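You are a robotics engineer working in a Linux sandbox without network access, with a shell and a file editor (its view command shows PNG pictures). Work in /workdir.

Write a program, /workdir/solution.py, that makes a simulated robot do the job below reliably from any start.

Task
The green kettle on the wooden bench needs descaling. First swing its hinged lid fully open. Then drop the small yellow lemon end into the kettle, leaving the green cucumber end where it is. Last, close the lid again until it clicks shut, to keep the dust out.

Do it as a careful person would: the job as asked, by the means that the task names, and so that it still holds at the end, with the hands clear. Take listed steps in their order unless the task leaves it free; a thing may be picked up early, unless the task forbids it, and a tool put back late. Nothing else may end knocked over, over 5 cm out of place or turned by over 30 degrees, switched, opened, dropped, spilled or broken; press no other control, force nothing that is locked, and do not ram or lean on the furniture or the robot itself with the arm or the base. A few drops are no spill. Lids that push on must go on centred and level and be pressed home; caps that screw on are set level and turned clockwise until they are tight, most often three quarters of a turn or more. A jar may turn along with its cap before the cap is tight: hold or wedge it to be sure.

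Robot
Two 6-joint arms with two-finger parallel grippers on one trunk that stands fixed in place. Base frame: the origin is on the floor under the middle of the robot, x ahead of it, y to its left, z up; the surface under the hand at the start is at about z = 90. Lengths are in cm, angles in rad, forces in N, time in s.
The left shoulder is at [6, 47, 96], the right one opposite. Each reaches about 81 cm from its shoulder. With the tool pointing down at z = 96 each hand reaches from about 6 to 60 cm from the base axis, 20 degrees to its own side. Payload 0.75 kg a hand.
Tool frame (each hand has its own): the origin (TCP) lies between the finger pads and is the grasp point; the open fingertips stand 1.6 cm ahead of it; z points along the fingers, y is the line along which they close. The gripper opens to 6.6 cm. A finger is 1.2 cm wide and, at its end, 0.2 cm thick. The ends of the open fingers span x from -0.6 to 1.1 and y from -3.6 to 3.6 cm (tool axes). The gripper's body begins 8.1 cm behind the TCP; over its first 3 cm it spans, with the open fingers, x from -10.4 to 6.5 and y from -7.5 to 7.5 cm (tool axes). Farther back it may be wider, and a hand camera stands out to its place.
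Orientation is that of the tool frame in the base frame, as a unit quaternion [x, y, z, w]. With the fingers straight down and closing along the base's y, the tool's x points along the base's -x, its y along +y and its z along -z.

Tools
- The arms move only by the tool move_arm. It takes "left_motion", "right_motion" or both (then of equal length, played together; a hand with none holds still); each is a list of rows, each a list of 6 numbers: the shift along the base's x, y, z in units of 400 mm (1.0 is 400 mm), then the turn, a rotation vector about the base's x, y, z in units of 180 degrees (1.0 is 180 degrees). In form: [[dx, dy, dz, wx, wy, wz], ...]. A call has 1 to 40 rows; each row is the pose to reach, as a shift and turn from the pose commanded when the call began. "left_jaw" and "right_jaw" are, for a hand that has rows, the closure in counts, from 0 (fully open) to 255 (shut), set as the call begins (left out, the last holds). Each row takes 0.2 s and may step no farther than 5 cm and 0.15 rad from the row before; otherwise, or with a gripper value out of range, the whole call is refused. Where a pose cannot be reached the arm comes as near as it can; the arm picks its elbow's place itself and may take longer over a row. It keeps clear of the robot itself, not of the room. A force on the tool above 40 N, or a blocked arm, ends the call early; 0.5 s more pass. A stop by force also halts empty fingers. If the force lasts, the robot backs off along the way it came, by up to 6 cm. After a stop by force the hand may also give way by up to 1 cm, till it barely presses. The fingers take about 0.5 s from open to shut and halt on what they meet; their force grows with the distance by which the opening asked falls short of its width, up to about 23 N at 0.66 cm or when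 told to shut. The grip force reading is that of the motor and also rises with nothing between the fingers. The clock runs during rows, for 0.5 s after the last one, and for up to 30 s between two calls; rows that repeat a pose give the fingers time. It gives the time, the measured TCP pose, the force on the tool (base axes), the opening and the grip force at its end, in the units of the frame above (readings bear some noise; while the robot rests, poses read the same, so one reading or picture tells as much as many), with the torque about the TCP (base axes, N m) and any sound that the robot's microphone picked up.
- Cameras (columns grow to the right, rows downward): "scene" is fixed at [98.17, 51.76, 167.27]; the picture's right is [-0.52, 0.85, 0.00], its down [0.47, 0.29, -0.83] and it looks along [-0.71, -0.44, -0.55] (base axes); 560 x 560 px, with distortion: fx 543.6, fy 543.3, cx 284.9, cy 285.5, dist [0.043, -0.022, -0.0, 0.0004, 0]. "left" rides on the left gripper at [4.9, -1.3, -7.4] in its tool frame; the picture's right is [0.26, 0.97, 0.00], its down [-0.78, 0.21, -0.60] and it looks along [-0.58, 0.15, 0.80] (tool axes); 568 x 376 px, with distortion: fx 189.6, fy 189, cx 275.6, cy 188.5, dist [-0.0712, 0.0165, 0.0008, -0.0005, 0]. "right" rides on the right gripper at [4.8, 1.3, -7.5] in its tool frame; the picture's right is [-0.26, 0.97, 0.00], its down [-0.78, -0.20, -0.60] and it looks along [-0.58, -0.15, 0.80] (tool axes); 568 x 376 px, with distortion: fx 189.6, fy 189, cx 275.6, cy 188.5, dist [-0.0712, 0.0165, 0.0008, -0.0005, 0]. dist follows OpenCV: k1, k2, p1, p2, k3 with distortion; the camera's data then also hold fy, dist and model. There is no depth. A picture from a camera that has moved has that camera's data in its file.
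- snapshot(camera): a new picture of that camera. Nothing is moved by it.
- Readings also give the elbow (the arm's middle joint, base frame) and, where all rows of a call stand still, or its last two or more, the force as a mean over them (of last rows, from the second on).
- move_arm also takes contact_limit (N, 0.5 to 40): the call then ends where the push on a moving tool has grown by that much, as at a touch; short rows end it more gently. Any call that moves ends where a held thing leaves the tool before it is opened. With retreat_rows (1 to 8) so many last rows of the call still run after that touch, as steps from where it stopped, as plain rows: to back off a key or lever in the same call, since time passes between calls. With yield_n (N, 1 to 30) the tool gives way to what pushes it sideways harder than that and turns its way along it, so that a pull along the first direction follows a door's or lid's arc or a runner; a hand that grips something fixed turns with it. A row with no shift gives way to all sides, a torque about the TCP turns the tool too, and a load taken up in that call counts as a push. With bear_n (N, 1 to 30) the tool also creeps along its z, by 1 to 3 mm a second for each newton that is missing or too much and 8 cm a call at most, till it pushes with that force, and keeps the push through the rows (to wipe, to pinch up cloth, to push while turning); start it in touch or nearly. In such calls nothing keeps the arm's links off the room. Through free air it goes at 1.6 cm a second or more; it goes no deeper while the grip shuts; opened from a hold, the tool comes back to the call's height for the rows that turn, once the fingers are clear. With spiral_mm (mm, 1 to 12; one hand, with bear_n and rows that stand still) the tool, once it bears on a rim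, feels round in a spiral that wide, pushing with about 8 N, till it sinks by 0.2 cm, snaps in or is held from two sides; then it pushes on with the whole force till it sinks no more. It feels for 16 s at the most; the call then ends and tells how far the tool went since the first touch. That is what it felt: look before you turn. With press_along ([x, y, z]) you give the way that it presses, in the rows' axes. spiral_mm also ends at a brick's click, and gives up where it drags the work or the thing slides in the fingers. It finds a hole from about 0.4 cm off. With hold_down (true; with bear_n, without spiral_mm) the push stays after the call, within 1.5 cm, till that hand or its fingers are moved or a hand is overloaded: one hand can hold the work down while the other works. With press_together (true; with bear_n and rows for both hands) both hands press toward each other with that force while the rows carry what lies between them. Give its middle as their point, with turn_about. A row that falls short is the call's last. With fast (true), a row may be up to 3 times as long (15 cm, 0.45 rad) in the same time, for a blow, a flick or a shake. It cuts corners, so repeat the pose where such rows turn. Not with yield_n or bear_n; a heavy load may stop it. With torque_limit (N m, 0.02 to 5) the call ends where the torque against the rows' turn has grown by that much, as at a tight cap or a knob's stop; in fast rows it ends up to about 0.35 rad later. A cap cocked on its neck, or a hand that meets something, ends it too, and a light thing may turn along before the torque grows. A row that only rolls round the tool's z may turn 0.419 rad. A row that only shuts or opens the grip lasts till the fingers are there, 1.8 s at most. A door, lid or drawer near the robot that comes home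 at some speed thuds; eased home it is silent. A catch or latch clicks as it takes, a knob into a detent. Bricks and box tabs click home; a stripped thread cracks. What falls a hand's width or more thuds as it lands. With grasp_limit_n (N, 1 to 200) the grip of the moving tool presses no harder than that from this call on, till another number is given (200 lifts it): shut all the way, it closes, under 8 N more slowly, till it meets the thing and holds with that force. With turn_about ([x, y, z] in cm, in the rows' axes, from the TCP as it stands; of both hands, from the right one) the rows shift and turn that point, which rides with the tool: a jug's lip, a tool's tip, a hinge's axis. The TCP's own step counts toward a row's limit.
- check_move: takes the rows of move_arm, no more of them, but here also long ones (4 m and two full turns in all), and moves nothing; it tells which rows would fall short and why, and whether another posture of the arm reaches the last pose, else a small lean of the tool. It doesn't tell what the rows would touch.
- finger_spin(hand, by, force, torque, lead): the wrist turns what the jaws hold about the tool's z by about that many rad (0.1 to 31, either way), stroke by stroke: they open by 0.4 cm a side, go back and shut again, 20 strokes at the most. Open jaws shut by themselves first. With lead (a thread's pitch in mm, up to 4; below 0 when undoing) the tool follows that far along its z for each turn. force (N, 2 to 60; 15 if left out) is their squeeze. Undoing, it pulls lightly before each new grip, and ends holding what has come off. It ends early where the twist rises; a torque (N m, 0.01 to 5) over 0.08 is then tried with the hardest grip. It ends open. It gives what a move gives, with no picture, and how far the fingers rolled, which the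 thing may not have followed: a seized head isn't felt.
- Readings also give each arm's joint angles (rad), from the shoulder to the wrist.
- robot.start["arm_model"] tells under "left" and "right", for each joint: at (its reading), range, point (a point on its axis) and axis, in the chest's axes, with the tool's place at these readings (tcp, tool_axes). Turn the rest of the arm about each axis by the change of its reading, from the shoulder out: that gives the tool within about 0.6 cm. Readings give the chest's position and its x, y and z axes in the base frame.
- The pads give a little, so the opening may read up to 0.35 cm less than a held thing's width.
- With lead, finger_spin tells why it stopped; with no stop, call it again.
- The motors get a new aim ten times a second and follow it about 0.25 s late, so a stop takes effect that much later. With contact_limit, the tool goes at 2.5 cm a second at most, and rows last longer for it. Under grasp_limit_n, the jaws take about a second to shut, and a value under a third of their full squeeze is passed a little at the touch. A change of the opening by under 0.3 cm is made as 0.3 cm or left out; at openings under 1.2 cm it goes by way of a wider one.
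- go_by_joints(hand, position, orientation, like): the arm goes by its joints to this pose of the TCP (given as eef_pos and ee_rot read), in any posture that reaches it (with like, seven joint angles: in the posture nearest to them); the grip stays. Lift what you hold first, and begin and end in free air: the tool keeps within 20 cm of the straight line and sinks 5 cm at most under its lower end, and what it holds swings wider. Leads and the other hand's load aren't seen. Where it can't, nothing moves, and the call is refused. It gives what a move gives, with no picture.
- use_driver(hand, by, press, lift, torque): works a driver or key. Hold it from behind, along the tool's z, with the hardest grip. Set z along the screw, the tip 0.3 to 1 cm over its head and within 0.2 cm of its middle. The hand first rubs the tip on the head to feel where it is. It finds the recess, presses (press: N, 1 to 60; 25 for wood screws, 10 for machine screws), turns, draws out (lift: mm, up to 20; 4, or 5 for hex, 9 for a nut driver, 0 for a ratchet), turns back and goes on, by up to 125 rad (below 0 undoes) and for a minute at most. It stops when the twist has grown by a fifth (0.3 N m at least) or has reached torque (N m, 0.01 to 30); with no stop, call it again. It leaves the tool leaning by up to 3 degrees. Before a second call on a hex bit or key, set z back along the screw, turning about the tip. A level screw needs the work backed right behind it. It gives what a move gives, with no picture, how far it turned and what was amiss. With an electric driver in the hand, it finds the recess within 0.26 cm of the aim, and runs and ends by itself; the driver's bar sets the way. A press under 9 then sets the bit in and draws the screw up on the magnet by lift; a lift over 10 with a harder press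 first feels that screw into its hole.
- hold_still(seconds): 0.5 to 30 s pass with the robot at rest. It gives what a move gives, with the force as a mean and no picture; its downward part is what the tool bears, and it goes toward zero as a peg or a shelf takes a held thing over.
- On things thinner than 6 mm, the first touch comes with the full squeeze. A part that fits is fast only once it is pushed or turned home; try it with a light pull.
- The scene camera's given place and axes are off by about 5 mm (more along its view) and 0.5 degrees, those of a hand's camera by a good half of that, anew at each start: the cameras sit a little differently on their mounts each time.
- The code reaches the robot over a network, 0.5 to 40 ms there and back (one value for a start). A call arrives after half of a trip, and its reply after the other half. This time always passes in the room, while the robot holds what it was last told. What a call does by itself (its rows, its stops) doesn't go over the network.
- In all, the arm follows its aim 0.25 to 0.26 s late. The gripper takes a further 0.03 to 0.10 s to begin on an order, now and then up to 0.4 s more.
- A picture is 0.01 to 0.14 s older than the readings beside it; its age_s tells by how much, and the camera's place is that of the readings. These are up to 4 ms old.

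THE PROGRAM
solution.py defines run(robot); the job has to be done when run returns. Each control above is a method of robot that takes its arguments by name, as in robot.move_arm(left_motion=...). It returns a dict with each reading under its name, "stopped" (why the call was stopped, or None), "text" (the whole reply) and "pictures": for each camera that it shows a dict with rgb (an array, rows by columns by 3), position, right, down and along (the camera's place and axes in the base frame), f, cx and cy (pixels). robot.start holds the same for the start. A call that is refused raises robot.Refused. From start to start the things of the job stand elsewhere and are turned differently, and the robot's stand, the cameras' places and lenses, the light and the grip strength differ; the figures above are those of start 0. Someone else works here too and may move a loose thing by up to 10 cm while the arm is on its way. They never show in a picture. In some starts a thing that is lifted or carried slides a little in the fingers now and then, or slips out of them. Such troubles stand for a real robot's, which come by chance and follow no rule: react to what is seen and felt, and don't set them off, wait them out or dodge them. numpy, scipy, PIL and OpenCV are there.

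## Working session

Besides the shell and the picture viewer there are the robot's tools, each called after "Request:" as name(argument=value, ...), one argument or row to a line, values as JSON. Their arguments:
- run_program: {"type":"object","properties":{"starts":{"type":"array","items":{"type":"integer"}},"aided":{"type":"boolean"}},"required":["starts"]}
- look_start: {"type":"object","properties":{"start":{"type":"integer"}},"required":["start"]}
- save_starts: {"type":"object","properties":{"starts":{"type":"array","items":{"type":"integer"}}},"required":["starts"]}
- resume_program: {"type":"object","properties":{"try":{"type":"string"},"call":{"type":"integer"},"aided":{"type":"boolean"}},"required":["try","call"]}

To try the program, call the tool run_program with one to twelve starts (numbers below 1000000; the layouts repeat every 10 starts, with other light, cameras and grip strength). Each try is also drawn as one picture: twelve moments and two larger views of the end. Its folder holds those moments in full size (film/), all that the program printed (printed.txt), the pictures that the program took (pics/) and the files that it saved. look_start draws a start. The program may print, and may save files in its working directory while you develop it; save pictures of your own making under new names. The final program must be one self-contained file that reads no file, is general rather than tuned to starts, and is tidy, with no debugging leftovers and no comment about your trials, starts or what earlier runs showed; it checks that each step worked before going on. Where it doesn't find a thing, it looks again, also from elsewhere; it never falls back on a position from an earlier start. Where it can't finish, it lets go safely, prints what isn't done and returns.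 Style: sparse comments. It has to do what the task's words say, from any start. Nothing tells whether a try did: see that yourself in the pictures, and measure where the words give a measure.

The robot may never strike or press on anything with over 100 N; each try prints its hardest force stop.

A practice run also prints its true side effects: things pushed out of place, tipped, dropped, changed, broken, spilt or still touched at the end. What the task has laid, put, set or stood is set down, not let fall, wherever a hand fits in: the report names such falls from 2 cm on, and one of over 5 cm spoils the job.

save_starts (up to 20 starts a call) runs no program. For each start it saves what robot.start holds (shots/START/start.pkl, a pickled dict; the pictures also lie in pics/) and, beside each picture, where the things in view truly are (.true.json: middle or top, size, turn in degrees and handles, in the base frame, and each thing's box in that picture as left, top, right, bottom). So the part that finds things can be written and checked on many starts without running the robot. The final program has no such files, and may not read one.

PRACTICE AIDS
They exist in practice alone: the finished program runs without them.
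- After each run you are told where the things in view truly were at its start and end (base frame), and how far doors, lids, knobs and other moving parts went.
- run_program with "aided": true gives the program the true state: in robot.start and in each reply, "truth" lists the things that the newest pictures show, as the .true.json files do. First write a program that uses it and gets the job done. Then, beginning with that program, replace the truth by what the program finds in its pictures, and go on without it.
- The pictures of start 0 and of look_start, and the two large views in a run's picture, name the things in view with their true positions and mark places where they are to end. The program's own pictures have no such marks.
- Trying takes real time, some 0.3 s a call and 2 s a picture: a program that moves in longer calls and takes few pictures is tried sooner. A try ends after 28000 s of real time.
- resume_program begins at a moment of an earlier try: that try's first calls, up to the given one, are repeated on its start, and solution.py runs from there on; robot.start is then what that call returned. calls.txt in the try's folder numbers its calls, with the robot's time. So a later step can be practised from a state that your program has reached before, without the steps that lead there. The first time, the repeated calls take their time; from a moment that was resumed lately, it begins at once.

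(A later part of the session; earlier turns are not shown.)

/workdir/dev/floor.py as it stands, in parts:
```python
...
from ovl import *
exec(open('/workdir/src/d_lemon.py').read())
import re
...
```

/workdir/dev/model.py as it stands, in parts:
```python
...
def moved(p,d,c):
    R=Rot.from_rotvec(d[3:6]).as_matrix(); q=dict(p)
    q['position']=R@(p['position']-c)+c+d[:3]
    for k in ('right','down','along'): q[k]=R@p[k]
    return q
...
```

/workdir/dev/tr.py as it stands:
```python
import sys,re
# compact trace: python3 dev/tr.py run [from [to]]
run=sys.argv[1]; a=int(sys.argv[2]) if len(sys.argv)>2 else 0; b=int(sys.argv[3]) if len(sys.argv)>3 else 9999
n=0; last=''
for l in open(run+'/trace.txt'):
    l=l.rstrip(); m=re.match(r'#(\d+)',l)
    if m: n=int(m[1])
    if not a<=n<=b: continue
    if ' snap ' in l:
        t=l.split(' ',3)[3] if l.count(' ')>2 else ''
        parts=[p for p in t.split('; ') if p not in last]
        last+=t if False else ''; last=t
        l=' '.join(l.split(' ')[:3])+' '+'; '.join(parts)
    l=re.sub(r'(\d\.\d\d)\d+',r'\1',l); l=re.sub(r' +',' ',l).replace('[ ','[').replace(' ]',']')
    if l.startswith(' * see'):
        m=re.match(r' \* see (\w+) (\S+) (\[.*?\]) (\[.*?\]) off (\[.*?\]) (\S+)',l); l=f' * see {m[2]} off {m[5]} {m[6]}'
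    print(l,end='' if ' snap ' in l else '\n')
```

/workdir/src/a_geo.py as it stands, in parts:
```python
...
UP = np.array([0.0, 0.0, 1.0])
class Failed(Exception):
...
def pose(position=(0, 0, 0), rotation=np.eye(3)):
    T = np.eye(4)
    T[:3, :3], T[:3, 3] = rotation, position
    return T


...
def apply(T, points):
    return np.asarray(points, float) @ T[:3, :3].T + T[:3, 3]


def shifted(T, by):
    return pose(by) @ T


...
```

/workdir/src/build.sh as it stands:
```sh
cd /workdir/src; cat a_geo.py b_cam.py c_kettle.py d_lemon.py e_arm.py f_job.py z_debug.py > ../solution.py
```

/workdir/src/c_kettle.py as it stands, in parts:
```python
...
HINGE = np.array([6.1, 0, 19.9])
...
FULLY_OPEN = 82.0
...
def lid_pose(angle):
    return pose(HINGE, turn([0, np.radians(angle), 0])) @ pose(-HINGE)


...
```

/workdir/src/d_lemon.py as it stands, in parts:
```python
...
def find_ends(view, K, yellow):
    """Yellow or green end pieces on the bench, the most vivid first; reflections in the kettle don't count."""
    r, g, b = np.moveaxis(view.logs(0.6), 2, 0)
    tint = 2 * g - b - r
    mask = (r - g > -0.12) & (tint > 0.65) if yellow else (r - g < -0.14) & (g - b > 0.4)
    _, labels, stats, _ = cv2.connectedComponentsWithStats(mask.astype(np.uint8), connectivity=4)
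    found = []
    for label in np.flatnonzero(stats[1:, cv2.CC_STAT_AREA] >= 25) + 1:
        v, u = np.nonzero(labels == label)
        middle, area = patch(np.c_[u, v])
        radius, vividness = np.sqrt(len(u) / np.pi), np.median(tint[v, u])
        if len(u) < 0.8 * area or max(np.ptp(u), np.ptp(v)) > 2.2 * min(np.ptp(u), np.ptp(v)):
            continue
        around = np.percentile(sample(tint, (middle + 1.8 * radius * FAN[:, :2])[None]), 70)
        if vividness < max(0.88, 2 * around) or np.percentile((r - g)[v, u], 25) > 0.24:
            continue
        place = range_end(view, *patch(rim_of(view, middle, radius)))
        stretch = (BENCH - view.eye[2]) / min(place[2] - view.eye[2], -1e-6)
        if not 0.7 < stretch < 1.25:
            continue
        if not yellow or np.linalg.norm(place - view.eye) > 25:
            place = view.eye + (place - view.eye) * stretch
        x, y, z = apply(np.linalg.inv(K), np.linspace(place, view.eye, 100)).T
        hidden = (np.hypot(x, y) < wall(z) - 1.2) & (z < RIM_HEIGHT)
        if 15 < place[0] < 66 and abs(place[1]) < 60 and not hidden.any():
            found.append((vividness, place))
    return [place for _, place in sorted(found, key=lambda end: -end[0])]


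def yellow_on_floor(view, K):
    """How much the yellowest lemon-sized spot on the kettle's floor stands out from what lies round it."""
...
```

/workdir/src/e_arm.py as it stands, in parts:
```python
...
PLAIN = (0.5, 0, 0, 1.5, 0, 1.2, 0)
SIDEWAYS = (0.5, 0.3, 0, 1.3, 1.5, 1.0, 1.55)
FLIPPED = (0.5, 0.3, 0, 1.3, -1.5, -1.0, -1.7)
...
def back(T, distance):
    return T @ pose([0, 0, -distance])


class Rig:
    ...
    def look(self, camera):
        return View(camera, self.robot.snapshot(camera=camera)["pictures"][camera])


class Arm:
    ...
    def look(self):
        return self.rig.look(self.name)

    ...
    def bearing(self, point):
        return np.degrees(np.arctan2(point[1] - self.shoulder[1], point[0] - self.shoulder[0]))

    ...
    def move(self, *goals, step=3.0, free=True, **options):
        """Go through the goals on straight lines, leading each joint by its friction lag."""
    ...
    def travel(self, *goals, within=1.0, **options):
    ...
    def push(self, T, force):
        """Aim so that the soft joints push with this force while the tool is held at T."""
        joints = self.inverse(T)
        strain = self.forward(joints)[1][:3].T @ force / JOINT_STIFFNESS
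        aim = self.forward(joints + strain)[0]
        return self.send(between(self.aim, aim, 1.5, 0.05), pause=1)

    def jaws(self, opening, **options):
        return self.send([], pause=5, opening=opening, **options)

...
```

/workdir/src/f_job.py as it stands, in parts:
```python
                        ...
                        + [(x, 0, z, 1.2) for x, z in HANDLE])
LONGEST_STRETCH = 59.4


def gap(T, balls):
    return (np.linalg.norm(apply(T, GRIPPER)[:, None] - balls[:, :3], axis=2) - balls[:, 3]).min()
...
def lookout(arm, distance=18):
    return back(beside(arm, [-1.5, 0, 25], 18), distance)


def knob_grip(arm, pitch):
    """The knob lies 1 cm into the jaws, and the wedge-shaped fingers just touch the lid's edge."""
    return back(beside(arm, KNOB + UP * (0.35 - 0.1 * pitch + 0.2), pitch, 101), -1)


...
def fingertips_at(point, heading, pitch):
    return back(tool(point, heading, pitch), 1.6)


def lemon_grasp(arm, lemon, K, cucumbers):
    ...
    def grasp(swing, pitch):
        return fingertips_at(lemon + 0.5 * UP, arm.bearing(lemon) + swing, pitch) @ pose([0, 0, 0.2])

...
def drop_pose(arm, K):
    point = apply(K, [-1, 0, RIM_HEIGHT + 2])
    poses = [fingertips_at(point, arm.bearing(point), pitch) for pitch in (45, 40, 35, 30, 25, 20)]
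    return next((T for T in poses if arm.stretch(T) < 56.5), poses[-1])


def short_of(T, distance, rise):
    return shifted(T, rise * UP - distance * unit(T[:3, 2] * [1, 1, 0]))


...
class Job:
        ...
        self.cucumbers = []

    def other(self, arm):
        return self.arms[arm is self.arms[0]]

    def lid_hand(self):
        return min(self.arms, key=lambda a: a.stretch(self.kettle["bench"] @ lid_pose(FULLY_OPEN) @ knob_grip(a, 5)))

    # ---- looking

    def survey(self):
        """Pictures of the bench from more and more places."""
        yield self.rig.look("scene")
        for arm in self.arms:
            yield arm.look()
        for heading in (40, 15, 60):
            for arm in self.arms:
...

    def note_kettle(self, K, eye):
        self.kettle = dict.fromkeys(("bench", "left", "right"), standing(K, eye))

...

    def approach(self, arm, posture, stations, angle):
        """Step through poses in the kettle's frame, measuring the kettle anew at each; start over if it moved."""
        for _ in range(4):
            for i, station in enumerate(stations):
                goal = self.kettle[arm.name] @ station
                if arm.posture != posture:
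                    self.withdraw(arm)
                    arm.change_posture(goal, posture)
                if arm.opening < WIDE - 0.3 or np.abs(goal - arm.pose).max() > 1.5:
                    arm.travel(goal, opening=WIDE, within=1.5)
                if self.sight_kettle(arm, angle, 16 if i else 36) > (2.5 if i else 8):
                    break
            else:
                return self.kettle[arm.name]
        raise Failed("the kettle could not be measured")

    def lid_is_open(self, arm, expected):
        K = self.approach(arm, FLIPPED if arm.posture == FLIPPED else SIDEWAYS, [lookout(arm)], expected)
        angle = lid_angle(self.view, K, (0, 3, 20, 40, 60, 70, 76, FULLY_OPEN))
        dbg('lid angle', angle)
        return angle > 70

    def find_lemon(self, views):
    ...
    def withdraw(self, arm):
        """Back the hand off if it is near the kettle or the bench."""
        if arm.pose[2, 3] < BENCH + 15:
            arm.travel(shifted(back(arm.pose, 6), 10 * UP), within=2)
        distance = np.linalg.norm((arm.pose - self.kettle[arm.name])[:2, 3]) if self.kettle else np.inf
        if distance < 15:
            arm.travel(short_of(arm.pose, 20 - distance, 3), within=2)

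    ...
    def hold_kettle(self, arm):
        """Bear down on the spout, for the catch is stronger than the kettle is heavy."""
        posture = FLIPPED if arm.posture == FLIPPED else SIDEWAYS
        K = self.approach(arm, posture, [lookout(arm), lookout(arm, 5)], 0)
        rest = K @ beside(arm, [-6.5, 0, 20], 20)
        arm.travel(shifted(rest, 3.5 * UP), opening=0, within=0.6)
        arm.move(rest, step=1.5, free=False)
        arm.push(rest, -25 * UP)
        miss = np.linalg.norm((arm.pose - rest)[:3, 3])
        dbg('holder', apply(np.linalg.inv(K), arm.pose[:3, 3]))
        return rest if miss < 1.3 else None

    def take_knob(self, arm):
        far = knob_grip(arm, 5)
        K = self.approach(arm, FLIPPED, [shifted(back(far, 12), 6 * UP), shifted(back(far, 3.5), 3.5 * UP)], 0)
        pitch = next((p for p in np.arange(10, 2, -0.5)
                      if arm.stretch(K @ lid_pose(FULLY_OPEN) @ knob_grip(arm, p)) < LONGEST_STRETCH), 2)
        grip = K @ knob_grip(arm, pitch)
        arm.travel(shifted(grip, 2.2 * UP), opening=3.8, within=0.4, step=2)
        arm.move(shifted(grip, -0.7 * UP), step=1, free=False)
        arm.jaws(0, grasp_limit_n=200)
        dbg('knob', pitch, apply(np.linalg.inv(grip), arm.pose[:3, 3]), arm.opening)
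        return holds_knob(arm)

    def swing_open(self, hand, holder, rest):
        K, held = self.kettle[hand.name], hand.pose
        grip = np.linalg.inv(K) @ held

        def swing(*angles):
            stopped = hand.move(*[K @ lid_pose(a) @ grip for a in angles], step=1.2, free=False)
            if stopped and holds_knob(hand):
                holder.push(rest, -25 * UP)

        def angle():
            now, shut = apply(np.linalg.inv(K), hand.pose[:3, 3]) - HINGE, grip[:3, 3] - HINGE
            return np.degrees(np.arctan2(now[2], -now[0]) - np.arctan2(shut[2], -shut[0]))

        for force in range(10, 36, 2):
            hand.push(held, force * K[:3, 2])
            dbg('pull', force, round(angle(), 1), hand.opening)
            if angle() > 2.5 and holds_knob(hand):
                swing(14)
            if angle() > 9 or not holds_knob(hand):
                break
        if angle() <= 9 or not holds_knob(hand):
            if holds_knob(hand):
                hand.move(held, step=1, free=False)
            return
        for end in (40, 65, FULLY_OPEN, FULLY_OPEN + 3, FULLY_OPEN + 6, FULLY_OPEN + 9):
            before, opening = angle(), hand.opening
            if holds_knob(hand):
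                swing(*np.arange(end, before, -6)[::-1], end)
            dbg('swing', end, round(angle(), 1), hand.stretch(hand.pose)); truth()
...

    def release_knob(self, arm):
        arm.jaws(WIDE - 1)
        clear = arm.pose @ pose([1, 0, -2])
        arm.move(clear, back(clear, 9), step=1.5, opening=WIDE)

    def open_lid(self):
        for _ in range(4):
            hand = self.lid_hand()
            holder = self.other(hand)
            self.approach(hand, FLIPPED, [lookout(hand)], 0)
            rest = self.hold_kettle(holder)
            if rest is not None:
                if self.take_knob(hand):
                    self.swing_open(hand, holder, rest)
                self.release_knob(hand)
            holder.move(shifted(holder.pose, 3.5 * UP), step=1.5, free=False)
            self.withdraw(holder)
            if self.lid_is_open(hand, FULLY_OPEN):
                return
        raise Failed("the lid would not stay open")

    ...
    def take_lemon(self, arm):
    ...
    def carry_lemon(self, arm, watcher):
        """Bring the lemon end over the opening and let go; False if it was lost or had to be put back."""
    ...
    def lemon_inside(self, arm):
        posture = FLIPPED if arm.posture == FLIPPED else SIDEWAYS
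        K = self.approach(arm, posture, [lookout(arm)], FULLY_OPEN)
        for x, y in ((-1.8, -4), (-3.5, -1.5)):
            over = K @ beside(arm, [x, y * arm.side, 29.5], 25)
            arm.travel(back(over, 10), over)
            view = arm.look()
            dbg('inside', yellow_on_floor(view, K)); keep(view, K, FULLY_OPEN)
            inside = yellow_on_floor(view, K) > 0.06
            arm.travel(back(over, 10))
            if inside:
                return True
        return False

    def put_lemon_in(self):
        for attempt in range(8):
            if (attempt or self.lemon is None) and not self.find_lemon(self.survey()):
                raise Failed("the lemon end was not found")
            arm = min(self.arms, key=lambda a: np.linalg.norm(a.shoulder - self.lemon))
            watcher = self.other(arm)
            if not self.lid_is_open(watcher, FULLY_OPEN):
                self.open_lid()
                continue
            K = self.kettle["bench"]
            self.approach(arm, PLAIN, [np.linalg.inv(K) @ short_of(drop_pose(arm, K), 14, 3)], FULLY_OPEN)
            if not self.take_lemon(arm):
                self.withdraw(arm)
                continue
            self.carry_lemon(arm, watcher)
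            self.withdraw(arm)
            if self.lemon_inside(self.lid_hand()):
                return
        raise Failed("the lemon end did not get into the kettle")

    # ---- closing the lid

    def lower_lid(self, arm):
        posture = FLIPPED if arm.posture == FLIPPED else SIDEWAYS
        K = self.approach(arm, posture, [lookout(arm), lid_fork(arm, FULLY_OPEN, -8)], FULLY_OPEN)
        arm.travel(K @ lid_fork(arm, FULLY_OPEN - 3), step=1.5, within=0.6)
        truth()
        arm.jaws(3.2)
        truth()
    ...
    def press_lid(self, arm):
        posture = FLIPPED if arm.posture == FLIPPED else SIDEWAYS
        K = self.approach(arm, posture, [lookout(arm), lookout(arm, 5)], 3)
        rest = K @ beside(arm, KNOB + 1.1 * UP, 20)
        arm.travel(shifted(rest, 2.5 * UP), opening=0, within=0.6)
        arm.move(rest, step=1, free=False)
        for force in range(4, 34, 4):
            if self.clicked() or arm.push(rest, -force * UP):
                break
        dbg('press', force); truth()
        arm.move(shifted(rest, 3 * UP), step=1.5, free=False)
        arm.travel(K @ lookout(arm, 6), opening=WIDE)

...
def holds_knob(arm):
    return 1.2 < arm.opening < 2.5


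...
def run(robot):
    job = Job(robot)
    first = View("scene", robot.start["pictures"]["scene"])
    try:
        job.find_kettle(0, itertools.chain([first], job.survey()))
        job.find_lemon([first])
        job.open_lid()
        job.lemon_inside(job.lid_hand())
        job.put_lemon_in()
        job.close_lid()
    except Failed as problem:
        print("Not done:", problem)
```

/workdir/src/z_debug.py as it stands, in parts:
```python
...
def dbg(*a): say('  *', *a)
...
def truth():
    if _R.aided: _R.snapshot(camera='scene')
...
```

View /tmp/m.png

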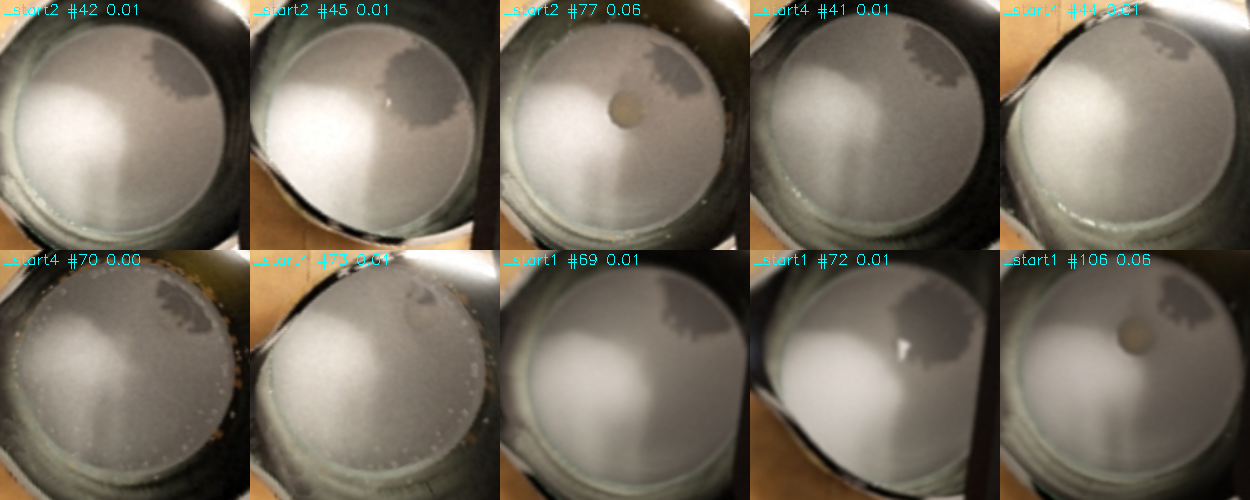

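```bash
cd /workdir; python3 - <<'E'
s=open('src/f_job.py').read()
a=s.index("    def lid_hand(self):"); b=s.index("    # ---- looking")
s=s[:a]+'''    def lid_hand(self):
        """The arm that reaches the open lid best; one whose wrist is set for it already is preferred."""
        return min(self.arms, key=lambda arm: arm.stretch(
            self.kettle[arm.name] @ lid_pose(FULLY_OPEN) @ knob_grip(arm, 5)) - 0.3 * (arm.posture == FLIPPED))

'''+s[b:]
a=s.index("    def take_knob"); b=s.index("    def release_knob")
s=s[:a]+'''    def take_knob(self, arm):
        far = knob_grip(arm, 5)
        K = self.approach(arm, [shifted(back(far, 12), 6 * UP), shifted(back(far, 3.5), 3.5 * UP)], 0, FLIPPED)
        grip = K @ knob_grip(arm, FIRM_PITCH)
        arm.travel(shifted(grip, 2.2 * UP), opening=3.8, within=0.4, step=2)
        arm.move(shifted(grip, -0.6 * UP), step=1, free=False)
        arm.jaws(0, grasp_limit_n=200)
        dbg('knob', apply(np.linalg.inv(grip), arm.pose[:3, 3]), arm.opening)
        return holds_knob(arm)

    def swing_open(self, hand, holder, rest):
        K, held = self.kettle[hand.name], hand.pose
        grip = np.linalg.inv(K) @ held

        def angle():
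            now, shut = apply(np.linalg.inv(K), hand.pose[:3, 3]) - HINGE, grip[:3, 3] - HINGE
            return np.degrees(np.arctan2(now[2], -now[0]) - np.arctan2(shut[2], -shut[0]))

        def swing(end, step=1.2, **options):
            way = [K @ lid_pose(a) @ grip for a in np.linspace(angle(), end, int(abs(end - angle()) / 6) + 2)[1:]]
            if hand.move(*way, step=step, free=False, **options) and holds_knob(hand):
                holder.push(rest, -HOLDING_FORCE * UP)

        for force in range(10, 36, 2):
            hand.push(held, force * K[:3, 2])
            dbg('pull', force, round(angle(), 1), hand.opening)
            if angle() > 2.5 and holds_knob(hand):
                swing(14)
            if angle() > 9 or not holds_knob(hand):
                break
        if not holds_knob(hand):
            return
        if angle() <= 9:
            hand.move(held, step=1, free=False)
            return

        # With the catch open, a lighter grip lets the hand tilt flatter, which shortens its reach to the open lid.
        grips = [grip @ np.linalg.inv(knob_grip(hand, FIRM_PITCH)) @ knob_grip(hand, pitch)
                 for pitch in np.arange(FIRM_PITCH, 1.9, -0.5)]
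        grip = next((G for G in grips if hand.stretch(K @ lid_pose(FULLY_OPEN) @ G) < LONGEST_STRETCH), grips[-1])
        dbg('ease to', FIRM_PITCH - 0.5 * [G is grip for G in grips].index(True)); truth()
        if grip is not grips[0]:
            swing(19, step=0.5, opening=0, grasp_limit_n=10)
            truth()
        for end in (40, 65, FULLY_OPEN, FULLY_OPEN + 3, FULLY_OPEN + 6, FULLY_OPEN + 9):
            before, opening = angle(), hand.opening
            if not holds_knob(hand):
                break
            swing(end, opening=0, grasp_limit_n=200)
            dbg('swing', end, round(angle(), 1), hand.stretch(hand.pose), hand.opening); truth()
            if end > FULLY_OPEN < angle() and (angle() - before < 1.8 or hand.opening < opening - 0.04):
                break

'''+s[b:]
s=s.replace("LONGEST_STRETCH = 59.4\n","LONGEST_STRETCH = 59.4\nFIRM_PITCH = 9\nHOLDING_FORCE = 25\n")
s=s.replace("arm.push(rest, -25 * UP)","arm.push(rest, -HOLDING_FORCE * UP)")
s=s.replace("""    def approach(self, arm, posture, stations, angle):
        \"\"\"Step through poses in the kettle's frame, measuring the kettle anew at each; start over if it moved.\"\"\"
""","""    def approach(self, arm, stations, angle, posture=None):
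        \"\"\"Step through poses in the kettle's frame, measuring the kettle anew at each; start over if it moved.\"\"\"
        posture = posture or (FLIPPED if arm.posture == FLIPPED else SIDEWAYS)
""")
s=s.replace("        posture = FLIPPED if arm.posture == FLIPPED else SIDEWAYS\n","")
s=s.replace("self.approach(arm, FLIPPED if arm.posture == FLIPPED else SIDEWAYS, [","self.approach(arm, [")
s=s.replace("self.approach(arm, posture, [","self.approach(arm, [")
s=s.replace("""            hand = self.lid_hand()
            holder = self.other(hand)
            self.approach(hand, FLIPPED, [lookout(hand)], 0)
""","""            hand = self.lid_hand()
            self.approach(hand, [lookout(hand)], 0, FLIPPED)
            self.approach(self.other(hand), [lookout(self.other(hand))], 0)
            if self.lid_hand() is not hand:
                hand = self.lid_hand()
                self.approach(hand, [lookout(hand)], 0, FLIPPED)
            holder = self.other(hand)
""")
s=s.replace("self.approach(arm, PLAIN, [np.linalg.inv(K) @ short_of(drop_pose(arm, K), 14, 3)], FULLY_OPEN)","self.approach(arm, [np.linalg.inv(K) @ short_of(drop_pose(arm, K), 14, 3)], FULLY_OPEN, PLAIN)")
s=s.replace("""        return fingertips_at(lemon + 0.5 * UP, arm.bearing(lemon) + swing, pitch) @ pose([0, 0, 0.2])""","""        return fingertips_at(lemon + 0.45 * UP, arm.bearing(lemon) + swing, pitch)""")
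s=s.replace("""        arm.travel(shifted(rest, 2.5 * UP), opening=0, within=0.6)
""","""        arm.jaws(0, grasp_limit_n=200)
        arm.travel(shifted(rest, 2.5 * UP), within=0.5)
""")
s=s.replace("        job.lemon_inside(job.lid_hand())\n","")
a=s.index("    def put_lemon_in"); b=s.index("    # ---- closing")
s=s[:a]+'''    def put_lemon_in(self):
        for attempt in range(8):
            if (attempt or self.lemon is None) and not self.find_lemon(self.survey()):
                raise Failed("the lemon end was not found")
            arm = min(self.arms, key=lambda a: np.linalg.norm(a.shoulder - self.lemon))
            watcher = self.other(arm)
            if not self.lid_is_open(watcher, FULLY_OPEN):
                self.open_lid()
                continue
            K = self.kettle["bench"]
            self.approach(arm, [np.linalg.inv(K) @ short_of(drop_pose(arm, K), 14, 3)], FULLY_OPEN, PLAIN)
            if not self.take_lemon(arm):
                self.withdraw(arm)
                continue
            over_opening = self.carry_lemon(arm, watcher)
            self.withdraw(arm)
            if self.lemon_inside(self.lid_hand()):
                return
            # Part of the kettle's floor lies in shadow, so what left the hand over it may be there unseen.
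            if over_opening and not self.find_lemon(self.views_round_kettle()):
                return
        raise Failed("the lemon end did not get into the kettle")

'''+s[b:]
s=s.replace('''    def note_kettle(self, K, eye):''','''    def views_round_kettle(self):
        yield self.rig.look("scene")
        for arm in self.arms:
            self.approach(arm, [lookout(arm)], FULLY_OPEN)
            yield self.view

    def note_kettle(self, K, eye):''')
s=s.replace("yellow_on_floor(view, K) > 0.06","yellow_on_floor(view, K) > 0.035")
open('src/f_job.py','w').write(s)
s=open('src/d_lemon.py').read()
s=s.replace("""        if not yellow or np.linalg.norm(place - view.eye) > 25:
            place = view.eye + (place - view.eye) * stretch
""","""        if yellow and np.linalg.norm(place - view.eye) < 25:
            stretch = (1 + stretch) / 2
        place = view.eye + (place - view.eye) * stretch
""")
open('src/d_lemon.py','w').write(s)
E
sh src/build.sh
```

```text
(no output)
```

Request:
run_program(
  starts=[1,3,4],
  aided=true,
)

```text
start 1: the program ran to its end; ended at 147 s after 105 calls; force stops 0; side effects: none; picture: runs/017_start1/film.png
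truly, at the start (base frame, cm): kettle lid middle [46.6, -1.0, 109.9], turned to -0.0 degrees (shut 0.0, open 82.0); lemon end middle [41.4, 31.5, 90.9], turned 61.0 degrees; kettle middle [49.4, -1.0, 99.8], turned 0.0 degrees; coffee bean tin middle [39.0, 61.0, 95.0], turned -90.0 degrees; cucumber end middle [46.5, 32.0, 90.9], turned 90.0 degrees; kitchen scale tare button middle [56.4, 53.5, 91.9], slid to -0.0 (shut 0.0, open 0.2); pasta drying rack middle [37.0, -79.0, 105.0], turned 0.0 degrees; washed lettuce leaf middle [59.0, -44.8, 92.7], turned 1.0 degrees; washed lettuce leaf middle [59.0, -52.6, 92.7], turned 7.0 degrees; beech board middle [59.0, -45.0, 90.7], turned -90.0 degrees; washed lettuce leaf middle [59.0, -37.0, 92.7], turned -5.0 degrees; pasta dough piece middle [54.5, -25.5, 90.8], turned -95.0 degrees; orange half middle [63.0, 38.0, 93.0], turned 90.0 degrees; orange half middle [63.0, 30.0, 93.0], turned 90.0 degrees; kitchen scale middle [65.0, 59.0, 90.9], turned -90.0 degrees
truly, at the end (base frame, cm): kettle lid middle [46.6, -1.5, 109.9], turned to -0.0 degrees (shut 0.0, open 82.0); kettle middle [49.4, -1.5, 99.8], turned 0.0 degrees; kettle switch middle [51.9, -11.1, 92.2], turned to 0.0 degrees (shut 0.0, open 14.0); juice glass middle [59.0, 19.5, 94.8], turned -90.0 degrees; cucumber end middle [46.5, 32.0, 90.9], turned 90.0 degrees; pasta dough piece middle [54.5, -15.0, 90.8], turned -86.0 degrees; pasta dough piece middle [54.5, -25.5, 90.8], turned -95.0 degrees; lid middle [73.0, 19.5, 110.3], turned -90.0 degrees; orange half middle [63.0, 30.0, 93.0], turned 90.0 degrees; ground beef ball middle [67.2, -17.0, 92.8], turned -97.0 degrees; washed lettuce leaf middle [59.0, -37.0, 92.7], turned -5.0 degrees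; soda bottle middle [73.0, 19.5, 100.4], turned -90.0 degrees; ground beef ball middle [69.6, -21.6, 92.9], turned -103.0 degrees; orange half middle [63.0, 38.0, 93.0], turned 90.0 degrees; small plate middle [70.0, -18.0, 90.9], turned -90.0 degrees; patty press handle middle [76.9, 5.0, 103.7], turned to -0.0 degrees (shut 0.0, open 104.0)
truly, parts that move: kettle lid turns from 0 (shut) to 82 (open) degrees: -0 at the start, -0 to 82 on the way, -0 at the end; kitchen scale tare button slides from 0 (shut) to 2 (open) mm: -0 at the start, -0 to -0 on the way, -0 at the end; coffee mill wheel turns from 0 (shut) to 360 (open) degrees: -0 at the start, -0 to -0 on the way, -0 at the end; citrus press ram slides from 0 (shut) to 94 (open) mm: 0 at the start, 0 to 0 on the way, 0 at the end; kettle switch turns from 0 (shut) to 14 (open) degrees: -0 at the start, -0 to -0 on the way, 0 at the end; patty press handle turns from 0 (shut) to 104 (open) degrees: -0 at the start, -0 to -0 on the way, -0 at the end

start 3: the program ran to its end; ended at 147 s after 112 calls; force stops 4, the hardest at 40 N; side effects: none; picture: runs/017_start3/film.png
truly, at the start (base frame, cm): kettle lid middle [46.6, -1.0, 109.9], turned to -0.0 degrees (shut 0.0, open 82.0); lemon end middle [30.6, 9.9, 90.9], turned 4.0 degrees; kettle middle [49.4, -1.0, 99.8], turned 0.0 degrees; coffee bean tin middle [39.0, 61.0, 95.0], turned -90.0 degrees; cucumber end middle [40.0, 25.5, 90.9], turned 90.0 degrees; kitchen scale tare button middle [56.4, 53.5, 91.9], slid to -0.0 (shut 0.0, open 0.2); pasta drying rack middle [37.0, -79.0, 105.0], turned 0.0 degrees; washed lettuce leaf middle [59.0, -44.8, 92.7], turned 1.0 degrees; washed lettuce leaf middle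 [59.0, -52.6, 92.7], turned 7.0 degrees; beech board middle [59.0, -45.0, 90.7], turned -90.0 degrees; washed lettuce leaf middle [59.0, -37.0, 92.7], turned -5.0 degrees; pasta dough piece middle [54.5, -25.5, 90.8], turned -95.0 degrees; orange half middle [63.0, 38.0, 93.0], turned 90.0 degrees; orange half middle [63.0, 30.0, 93.0], turned 90.0 degrees; kitchen scale middle [65.0, 59.0, 90.9], turned -90.0 degrees
truly, at the end (base frame, cm): kettle lid middle [46.6, -1.1, 109.9], turned to -0.0 degrees (shut 0.0, open 82.0); lemon end middle [46.1, -2.3, 92.3], turned 15.0 degrees; kettle middle [49.4, -1.2, 99.8], turned -1.0 degrees; cucumber end middle [40.0, 25.5, 90.9], turned 90.0 degrees; kettle switch middle [51.7, -10.9, 92.2], turned to 0.0 degrees (shut 0.0, open 14.0); pasta dough piece middle [54.5, -15.0, 90.8], turned -86.0 degrees; pasta dough piece middle [54.5, -25.5, 90.8], turned -95.0 degrees; juice glass middle [59.0, 19.5, 94.8], turned -90.0 degrees; washed lettuce leaf middle [59.0, -37.0, 92.7], turned -5.0 degrees; lid middle [73.0, 19.5, 110.3], turned -90.0 degrees; ground beef ball middle [69.6, -21.6, 92.9], turned -103.0 degrees; orange half middle [63.0, 30.0, 93.0], turned 90.0 degrees; washed lettuce leaf middle [59.0, -44.8, 92.7], turned 1.0 degrees; small plate middle [70.0, -18.0, 90.9], turned -90.0 degrees; patty press middle [67.0, 5.0, 91.8], turned -90.0 degrees; soda bottle middle [73.0, 19.5, 100.4], turned -90.0 degrees
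truly, parts that move: kettle lid turns from 0 (shut) to 82 (open) degrees: -0 at the start, -0 to 82 on the way, -0 at the end; kitchen scale tare button slides from 0 (shut) to 2 (open) mm: -0 at the start, -0 to -0 on the way, -0 at the end; kettle switch turns from 0 (shut) to 14 (open) degrees: -0 at the start, -0 to -0 on the way, 0 at the end; patty press handle turns from 0 (shut) to 104 (open) degrees: -0 at the start, -0 to -0 on the way, -0 at the end; soda maker head turns from 0 (shut) to 100 (open) degrees: 99.9 at the start, 99.9 to 99.9 on the way, 99.9 at the end; front pasta drum turns from 0 (shut) to 360 (open) degrees: -0 at the start, -0 to -0 on the way, -0 at the end

start 4: the program ran to its end; ended at 145 s after 108 calls; force stops 0; side effects: none; picture: runs/017_start4/film.png
truly, at the start (base frame, cm): kettle lid middle [46.6, -11.0, 109.9], turned to -0.0 degrees (shut 0.0, open 82.0); lemon end middle [33.9, 17.8, 90.9], turned 15.0 degrees; kettle middle [49.4, -11.0, 99.8], turned 0.0 degrees; coffee bean tin middle [39.0, 51.0, 95.0], turned -90.0 degrees; cucumber end middle [40.0, 30.8, 90.9], turned 90.0 degrees; kitchen scale tare button middle [56.4, 43.5, 91.9], slid to -0.0 (shut 0.0, open 0.2); pasta dough piece middle [54.5, -35.5, 90.8], turned -95.0 degrees; washed lettuce leaf middle [59.0, -47.0, 92.7], turned -5.0 degrees; washed lettuce leaf middle [59.0, -54.8, 92.7], turned 1.0 degrees; beech board middle [59.0, -55.0, 90.7], turned -90.0 degrees; washed lettuce leaf middle [59.0, -62.6, 92.7], turned 7.0 degrees; pasta dough piece middle [54.5, -25.0, 90.8], turned -86.0 degrees; kettle switch middle [51.8, -20.7, 92.2], turned to -0.0 degrees (shut 0.0, open 14.0); kitchen scale middle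 [65.0, 49.0, 90.9], turned -90.0 degrees; orange half middle [63.0, 28.0, 93.0], turned 90.0 degrees
truly, at the end (base frame, cm): kettle lid middle [46.6, -11.0, 109.9], turned to -0.0 degrees (shut 0.0, open 82.0); kettle middle [49.4, -11.1, 99.8], turned 0.0 degrees; juice glass middle [59.0, 9.5, 94.8], turned -90.0 degrees; lid middle [73.0, 9.5, 110.3], turned -90.0 degrees; kettle switch middle [51.7, -20.8, 92.2], turned to 0.0 degrees (shut 0.0, open 14.0); pasta dough piece middle [54.5, -35.5, 90.8], turned -95.0 degrees; pasta dough piece middle [54.5, -25.0, 90.8], turned -86.0 degrees; orange half middle [63.0, 20.0, 93.0], turned 90.0 degrees; soda bottle middle [73.0, 9.5, 100.4], turned -90.0 degrees; washed lettuce leaf middle [59.0, -47.0, 92.7], turned -5.0 degrees; cucumber end middle [40.0, 30.8, 90.9], turned 90.0 degrees; patty press handle middle [76.9, -5.0, 103.7], turned to -0.0 degrees (shut 0.0, open 104.0); ground beef ball middle [67.2, -27.0, 92.8], turned -97.0 degrees; patty press middle [67.0, -5.0, 91.8], turned -90.0 degrees; ground beef ball middle [69.6, -31.6, 92.9], turned -103.0 degrees; orange half middle [63.0, 28.0, 93.0], turned 90.0 degrees
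truly, parts that move: kettle lid turns from 0 (shut) to 82 (open) degrees: -0 at the start, -0 to 82 on the way, -0 at the end; kitchen scale tare button slides from 0 (shut) to 2 (open) mm: -0 at the start, -0 to -0 on the way, -0 at the end; kettle switch turns from 0 (shut) to 14 (open) degrees: -0 at the start, -0 to -0 on the way, 0 at the end; patty press handle turns from 0 (shut) to 104 (open) degrees: -0 at the start, -0 to -0 on the way, -0 at the end
```

```bash
cd /workdir; python3 dev/tr.py runs/017_start3 17 | grep -v "see " ; for s in 1 4; do echo "== $s"; python3 dev/tr.py runs/017_start$s | grep -E "inside|resync|swing|pull|knob|press|stopped|heard|angle|ease|grasp|scene" | tr '\n' ' ' | sed 's/move [lr] [^#*]*op//g' ; echo; done
```

```text
#18 move r [45.08 -3.96 117.06] F [-20. -12. -6.] op 6.6
#20 move r [44.44 -0.79 114.54] F [-19. -14. -5.] op 3.8
#21 move r [44.46 -0.65 112.68] F [8. 0. 12.] op 3.74
#22 move r [44.83 -0.7 112.75] F [8. 4. 12.] op 1.84
 * knob [0.1 0.31 -0.23] 1.84
#23 move r [44.89 -0.64 112.78] F [18. 12. 5.] op 1.84
 * pull 10 0.4 1.84
#24 move r [44.89 -0.65 112.79] F [-2. 1. -4.] op 1.84
 * pull 12 0.5 1.84
#25 move r [44.9 -0.65 112.82] F [-9. -4. -9.] op 1.84
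 * pull 14 0.7 1.84
#26 move r [44.95 -0.7 113.01] F [3. 3. -2.] op 1.84
 * pull 16 2.2 1.84
#27 move r [44.99 -0.73 113.2] F [-11. -4. -10.] op 1.84
 * pull 18 3.6 1.84
#28 move r [45.69 -0.7 114.53] F [-21. -12. -4.] op 1.84
 * ease to 5.5
#29 snap scene lid 14.0; ket [49.4, -1.2, 99.8] -1.0#30 move r [46.15 -0.82 115.3] F [-18. -13. -3.] op 1.9
#31 snap scene lid 19.0#32 move r [48.62 -0.88 117.43] F [-0. -8. 4.] op 1.85
 * swing 40 42.8 57.11 1.85
#33 snap scene lid 42.8#34 move r [51.77 -1.07 118.41] F [-28. -18. -4.] op 1.85
 * swing 65 66.2 58.63 1.85
#35 snap scene lid 67.0#36 move r [53.85 -1.14 118.32] F [-30. -21. -3.] op 1.85
 * swing 82.0 80.5 59.31 1.85
#37 snap scene lid 82.0#38 move r [53.92 -1.03 118.3] F [-30. -24. -5.] op 1.85
 * swing 85.0 81.0 59.38 1.85
#39 snap scene #40 move r [54.05 -0.98 118.35] F [28. 15. 9.] op 1.84 stopped in row 5 (right hand): the force on the tool passed its limit at 40 N (the readings are from after the stop); the commanded pose is now the measured one ['stops so far: 1, the hardest at 40 N']
#41 move l [39.66 -0.9 109.98] F [4. -5. 25.] op 0.0 ['stops so far: 1, the hardest at 40 N']
 * swing 88.0 81.4 59.49 1.84
#42 snap scene #43 move r [54.1 -0.92 118.35] F [25. 12. 9.] op 1.82 stopped in row 4 (right hand): the force on the tool passed its limit at 40 N (the readings are from after the stop); the commanded pose is now the measured one ['stops so far: 2, the hardest at 40 N']
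#44 move l [39.65 -0.88 109.97] F [5. -6. 26.] op 0.0 ['stops so far: 2, the hardest at 40 N']
 * swing 91.0 81.8 59.63 1.82
#45 snap scene #46 move r [54.01 -0.9 118.23] F [-7. -4. -3.] op 5.63 ['stops so far: 2, the hardest at 40 N']
#47 move r [54.93 -4.02 118.29] F [-31. -15. -7.] op 6.6 stopped in row 5 (right hand): the force on the tool passed its limit at 40 N (the readings are from after the stop); the commanded pose is now the measured one ['stops so far: 3, the hardest at 40 N']
#48 move l [39.5 -0.81 114.2] F [-1. -2. -9.] op 0.0 ['stops so far: 3, the hardest at 40 N']
#49 move l [36.05 11.96 118.65] F [11. -9. 3.] op 0.0 ['stops so far: 3, the hardest at 40 N']
 * resync True [0.9 -16.91 0. 14.03 1.37 0.48 -11.3]
#50 go_b l [36.04 11.98 118.55] F [1. -0. 5.] op 0.0 ['stops so far: 3, the hardest at 40 N']
#51 move r [54.36 -4.45 117.85] F [-30. -14. -8.] op 6.6 stopped in row 4 (right hand): the force on the tool passed its limit at 40 N (the readings are from after the stop); the commanded pose is now the measured one ['stops so far: 4, the hardest at 40 N']
#52 move r [41.36 -18.09 122.74] F [17. 5. 8.] op 6.6 ['stops so far: 4, the hardest at 40 N']
 * resync True [-2.46 -44.74 0. 51.74 17.72 41.3 -32.28]
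#53 go_b r [41.39 -18.12 122.64] F [0. 1. 4.] op 6.6 ['stops so far: 4, the hardest at 40 N']
 * lid angle 82.0
 * lid angle 82.0
#56 go_b l [34.37 11.05 113.93] F [-10. 10. -8.] op 0.0 ['stops so far: 4, the hardest at 40 N']
#57 go_b l [35.02 10.64 114.22] F [-6. 11. -6.] op 0.0 ['stops so far: 4, the hardest at 40 N']
#58 move l [35.15 10.32 114.99] F [-5. 10. -7.] op 6.58 ['stops so far: 4, the hardest at 40 N']
#60 move l [28.16 15.22 105.75] F [11. -11. 4.] op 6.58 ['stops so far: 4, the hardest at 40 N']
#61 snap left  * lemon 15 [31.07 10. 90.02] [array([41.03, 25.31, 90.])]
#62 move l [28.94 13.51 99.44] F [1. -0. 7.] op 6.58 ['stops so far: 4, the hardest at 40 N']
#63 snap left  * lemon 8 [30.85 9.99 90.05] [array([41.08, 25.29, 90.])]
#64 move l [29.6 11.54 95.52] F [-0. 1. 6.] op 6.58 ['stops so far: 4, the hardest at 40 N']
#65 snap left  * lemon 3.5 [30.73 9.99 90.04] [array([41.08, 25.29, 90.])]
#66 move l [30.03 11.1 94.17] F [1. -1. 7.] op 5.38 ['stops so far: 4, the hardest at 40 N']
#67 move l [29.88 11.05 94.12] F [8. -13. -1.] op 5.38 ['stops so far: 4, the hardest at 40 N']
#68 move l [30.5 10.34 92.13] F [0. -0. 7.] op 5.38 ['stops so far: 4, the hardest at 40 N']
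#69 move l [30.51 10.42 91.87] F [-3. 4. 2.] op 2.62 ['stops so far: 4, the hardest at 40 N']
 * grasp [-0.15 0.06 0.14] 2.62
#70 move l [29.18 12.35 96.38] F [9. -12. -2.] op 2.62 ['stops so far: 4, the hardest at 40 N']
#71 move l [39.11 6.95 114.46] F [-10. 11. -8.] op 2.6 ['stops so far: 4, the hardest at 40 N']
#73 move l [44.98 -0.61 113.4] F [-14. 18. -11.] op 2.6 ['stops so far: 4, the hardest at 40 N']
#74 move l [45.09 -0.91 112.04] F [14. -17. 8.] op 2.6 ['stops so far: 4, the hardest at 40 N']
#75 snap scene lem [45.7, -1.5, 111.4] 9.0#76 move l [45.05 -0.88 111.94] F [8. -11. 4.] op 4.4 ['heard: thud', 'stops so far: 4, the hardest at 40 N']
#77 move l [36.16 10.03 116.41] F [9. -14. 6.] op 4.4 ['stops so far: 4, the hardest at 40 N']
#79 move r [45.19 2.99 120.2] F [-18. -18. -11.] op 6.6 ['stops so far: 4, the hardest at 40 N']
#80 snap right  * inside 0.15
#81 move r [43.63 -5.67 123.8] F [20. 16. 12.] op 6.6 ['stops so far: 4, the hardest at 40 N']
#82 move r [41. -17.69 121.27] F [16. 8. 7.] op 6.6 ['stops so far: 4, the hardest at 40 N']
 * lid angle 82.0
#85 move r [51.21 -13.47 116.8] F [-20. -4. -4.] op 6.6 ['stops so far: 4, the hardest at 40 N']
#87 move r [50.58 -5.24 117.28] F [-16. -10. -4.] op 6.6 ['stops so far: 4, the hardest at 40 N']
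#88 snap scene #89 move r [50.59 -5.22 117.3] F [-13. -7. -3.] op 3.2 ['stops so far: 4, the hardest at 40 N']
#90 snap scene #91 move r [47.27 -5.13 115.06] F [21. 10. -0.] op 3.2 ['stops so far: 4, the hardest at 40 N']
#92 snap scene lid 36.2#93 move r [45.49 -5.24 113.59] F [20. 9. 1.] op 3.19 ['stops so far: 4, the hardest at 40 N']
#94 snap scene lid 19.0#95 move r [44.98 -7.13 112.38] F [18. 11. -1.] op 3.2 ['stops so far: 4, the hardest at 40 N']
#96 snap scene lid 10.5#97 move r [44.81 -9.17 112.14] F [16. 9. -2.] op 3.2 ['stops so far: 4, the hardest at 40 N']
#98 snap scene lid 2.8#99 move r [45.4 -15.13 113.6] F [18. 7. -1.] op 3.2 ['stops so far: 4, the hardest at 40 N']
#100 move r [40.7 -17.69 122.26] F [0. 0. -10.] op 6.6 ['stops so far: 4, the hardest at 40 N']
#102 move r [43.33 -5.91 117.76] F [-12. -8. -5.] op 6.6 ['stops so far: 4, the hardest at 40 N']
#104 move r [43.38 -5.86 117.75] F [-12. -8. -5.] op 0.0 ['stops so far: 4, the hardest at 40 N']
#105 move r [44.84 -1.39 116.59] F [-16. -13. -8.] op 0.0 ['stops so far: 4, the hardest at 40 N']
#106 move r [44.65 -1.3 114.23] F [6. 3. 8.] op 0.0 ['stops so far: 4, the hardest at 40 N']
#107 move r [44.59 -1.29 113.99] F [3. 2. 10.] op 0.0 ['heard: click', 'stops so far: 4, the hardest at 40 N']
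 * press 8
#108 snap scene lid 0.6#109 move r [44.64 -1.28 116.76] F [-3. -0. -10.] op 0.0 ['stops so far: 4, the hardest at 40 N']
#110 move r [43.27 -7.04 117.11] F [17. 13. 4.] op 6.6 ['stops so far: 4, the hardest at 40 N']
 * final angle 0.0
#112 move r [39.8 -20.26 120.58] F [16. 8. 7.] op 6.6 ['stops so far: 4, the hardest at 40 N']
== 1
 * search scene 0.65  * knob [0.74 -0.15 -0.46] 1.8  * pull 10 0.1 1.8  * pull 12 2.4 1.8  * pull 14 3.5 1.8  * ease to 2.0 #26 snap scene lid 16.9; ket [49.3, -0.7, 99.8] 2.0#27  1.86 #28 snap scene lid 21.8#29  1.8  * swing 40 42.4 57.29 1.8 #30 snap scene lid 43.4#31  1.8  * swing 65 68.1 58.96 1.8 #32 snap scene lid 68.9; ket [49.2, -0.7, 99.8] 2.0#33  1.8  * swing 82.0 82.2 59.78 1.8 #34 snap scene lid 82.0; ket [49.3, -0.8, 99.8] 2.0#35  1.77  * swing 85.0 82.9 59.81 1.77 #36 snap scene #37  5.65  * lid angle 82.0  * lid angle 82.0  * grasp [-0.13 0.54 -0.09] 2.67 #66 snap scene lem [45.8, -1.3, 110.3] 30.0#67  4.44 #74 snap left  * inside 0.20  * lid angle 82.0 #82 snap scene #83  3.31 #84 snap scene lid 77.4#85  3.31 #86 snap scene lid 31.8#87  3.25 #88 snap scene lid 20.0#89  3.19 #90 snap scene lid 14.4; lem [46.0, -1.8, 92.6] 26.0; ket [49.0, -0.2, 100.1] 4.0#91  3.19 #92 snap scene lid 13.9; lem [45.9, -1.5, 93.4] 26.0; ket [48.8, 0.8, 100.7] 3.0#93  3.31 #100  0.0 ['heard: click']  * press 4 #101 snap scene lid -0.0#102  0.0  * final angle 0.0 
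== 4
 * search scene 0.70  * knob [-0.19 0.16 0.] 1.83  * pull 10 0.1 1.83  * pull 12 0.2 1.83  * pull 14 0.3 1.83  * pull 16 3.5 1.83  * ease to 9.0 #26 snap scene lid 14.9; ket [49.4, -11.1, 99.8] 0.0#27  1.83  * swing 40 41.3 53.86 1.83 #28 snap scene lid 39.7#29  1.83  * swing 65 66.8 55.75 1.83 #30 snap scene lid 63.6#31  1.83  * swing 82.0 84.7 56.74 1.83 #32 snap scene lid 80.8#33  1.83  * swing 85.0 86.0 56.83 1.83 #34 snap scene lid 82.0#35  5.63  * lid angle 82.0  * lid angle 82.0  * grasp [-0.07 -0.43 -0.09] 2.55 #60 snap scene lem [46.6, -11.6, 110.7] 14.0#61  4.44 ['heard: thud'] #65 snap right  * inside 0.00 #68 snap right  * inside 0.00 #70 snap scene #71 go_b l [41.63 4.21 113.57] F [-12. 10. -6.] op 4.44  * lid angle 82.0 #82 snap scene #83  3.19 #84 snap scene #85  3.19 #86 snap scene lid 39.7#87  3.19 #88 snap scene lid 18.9#89  3.19 #90 snap scene lid 12.6#91  3.19 #92 snap scene lid 2.9#93  3.19 #103  0.0 ['heard: click']  * press 16 #104 snap scene lid -0.0#105  0.0  * final angle 0.0 
```

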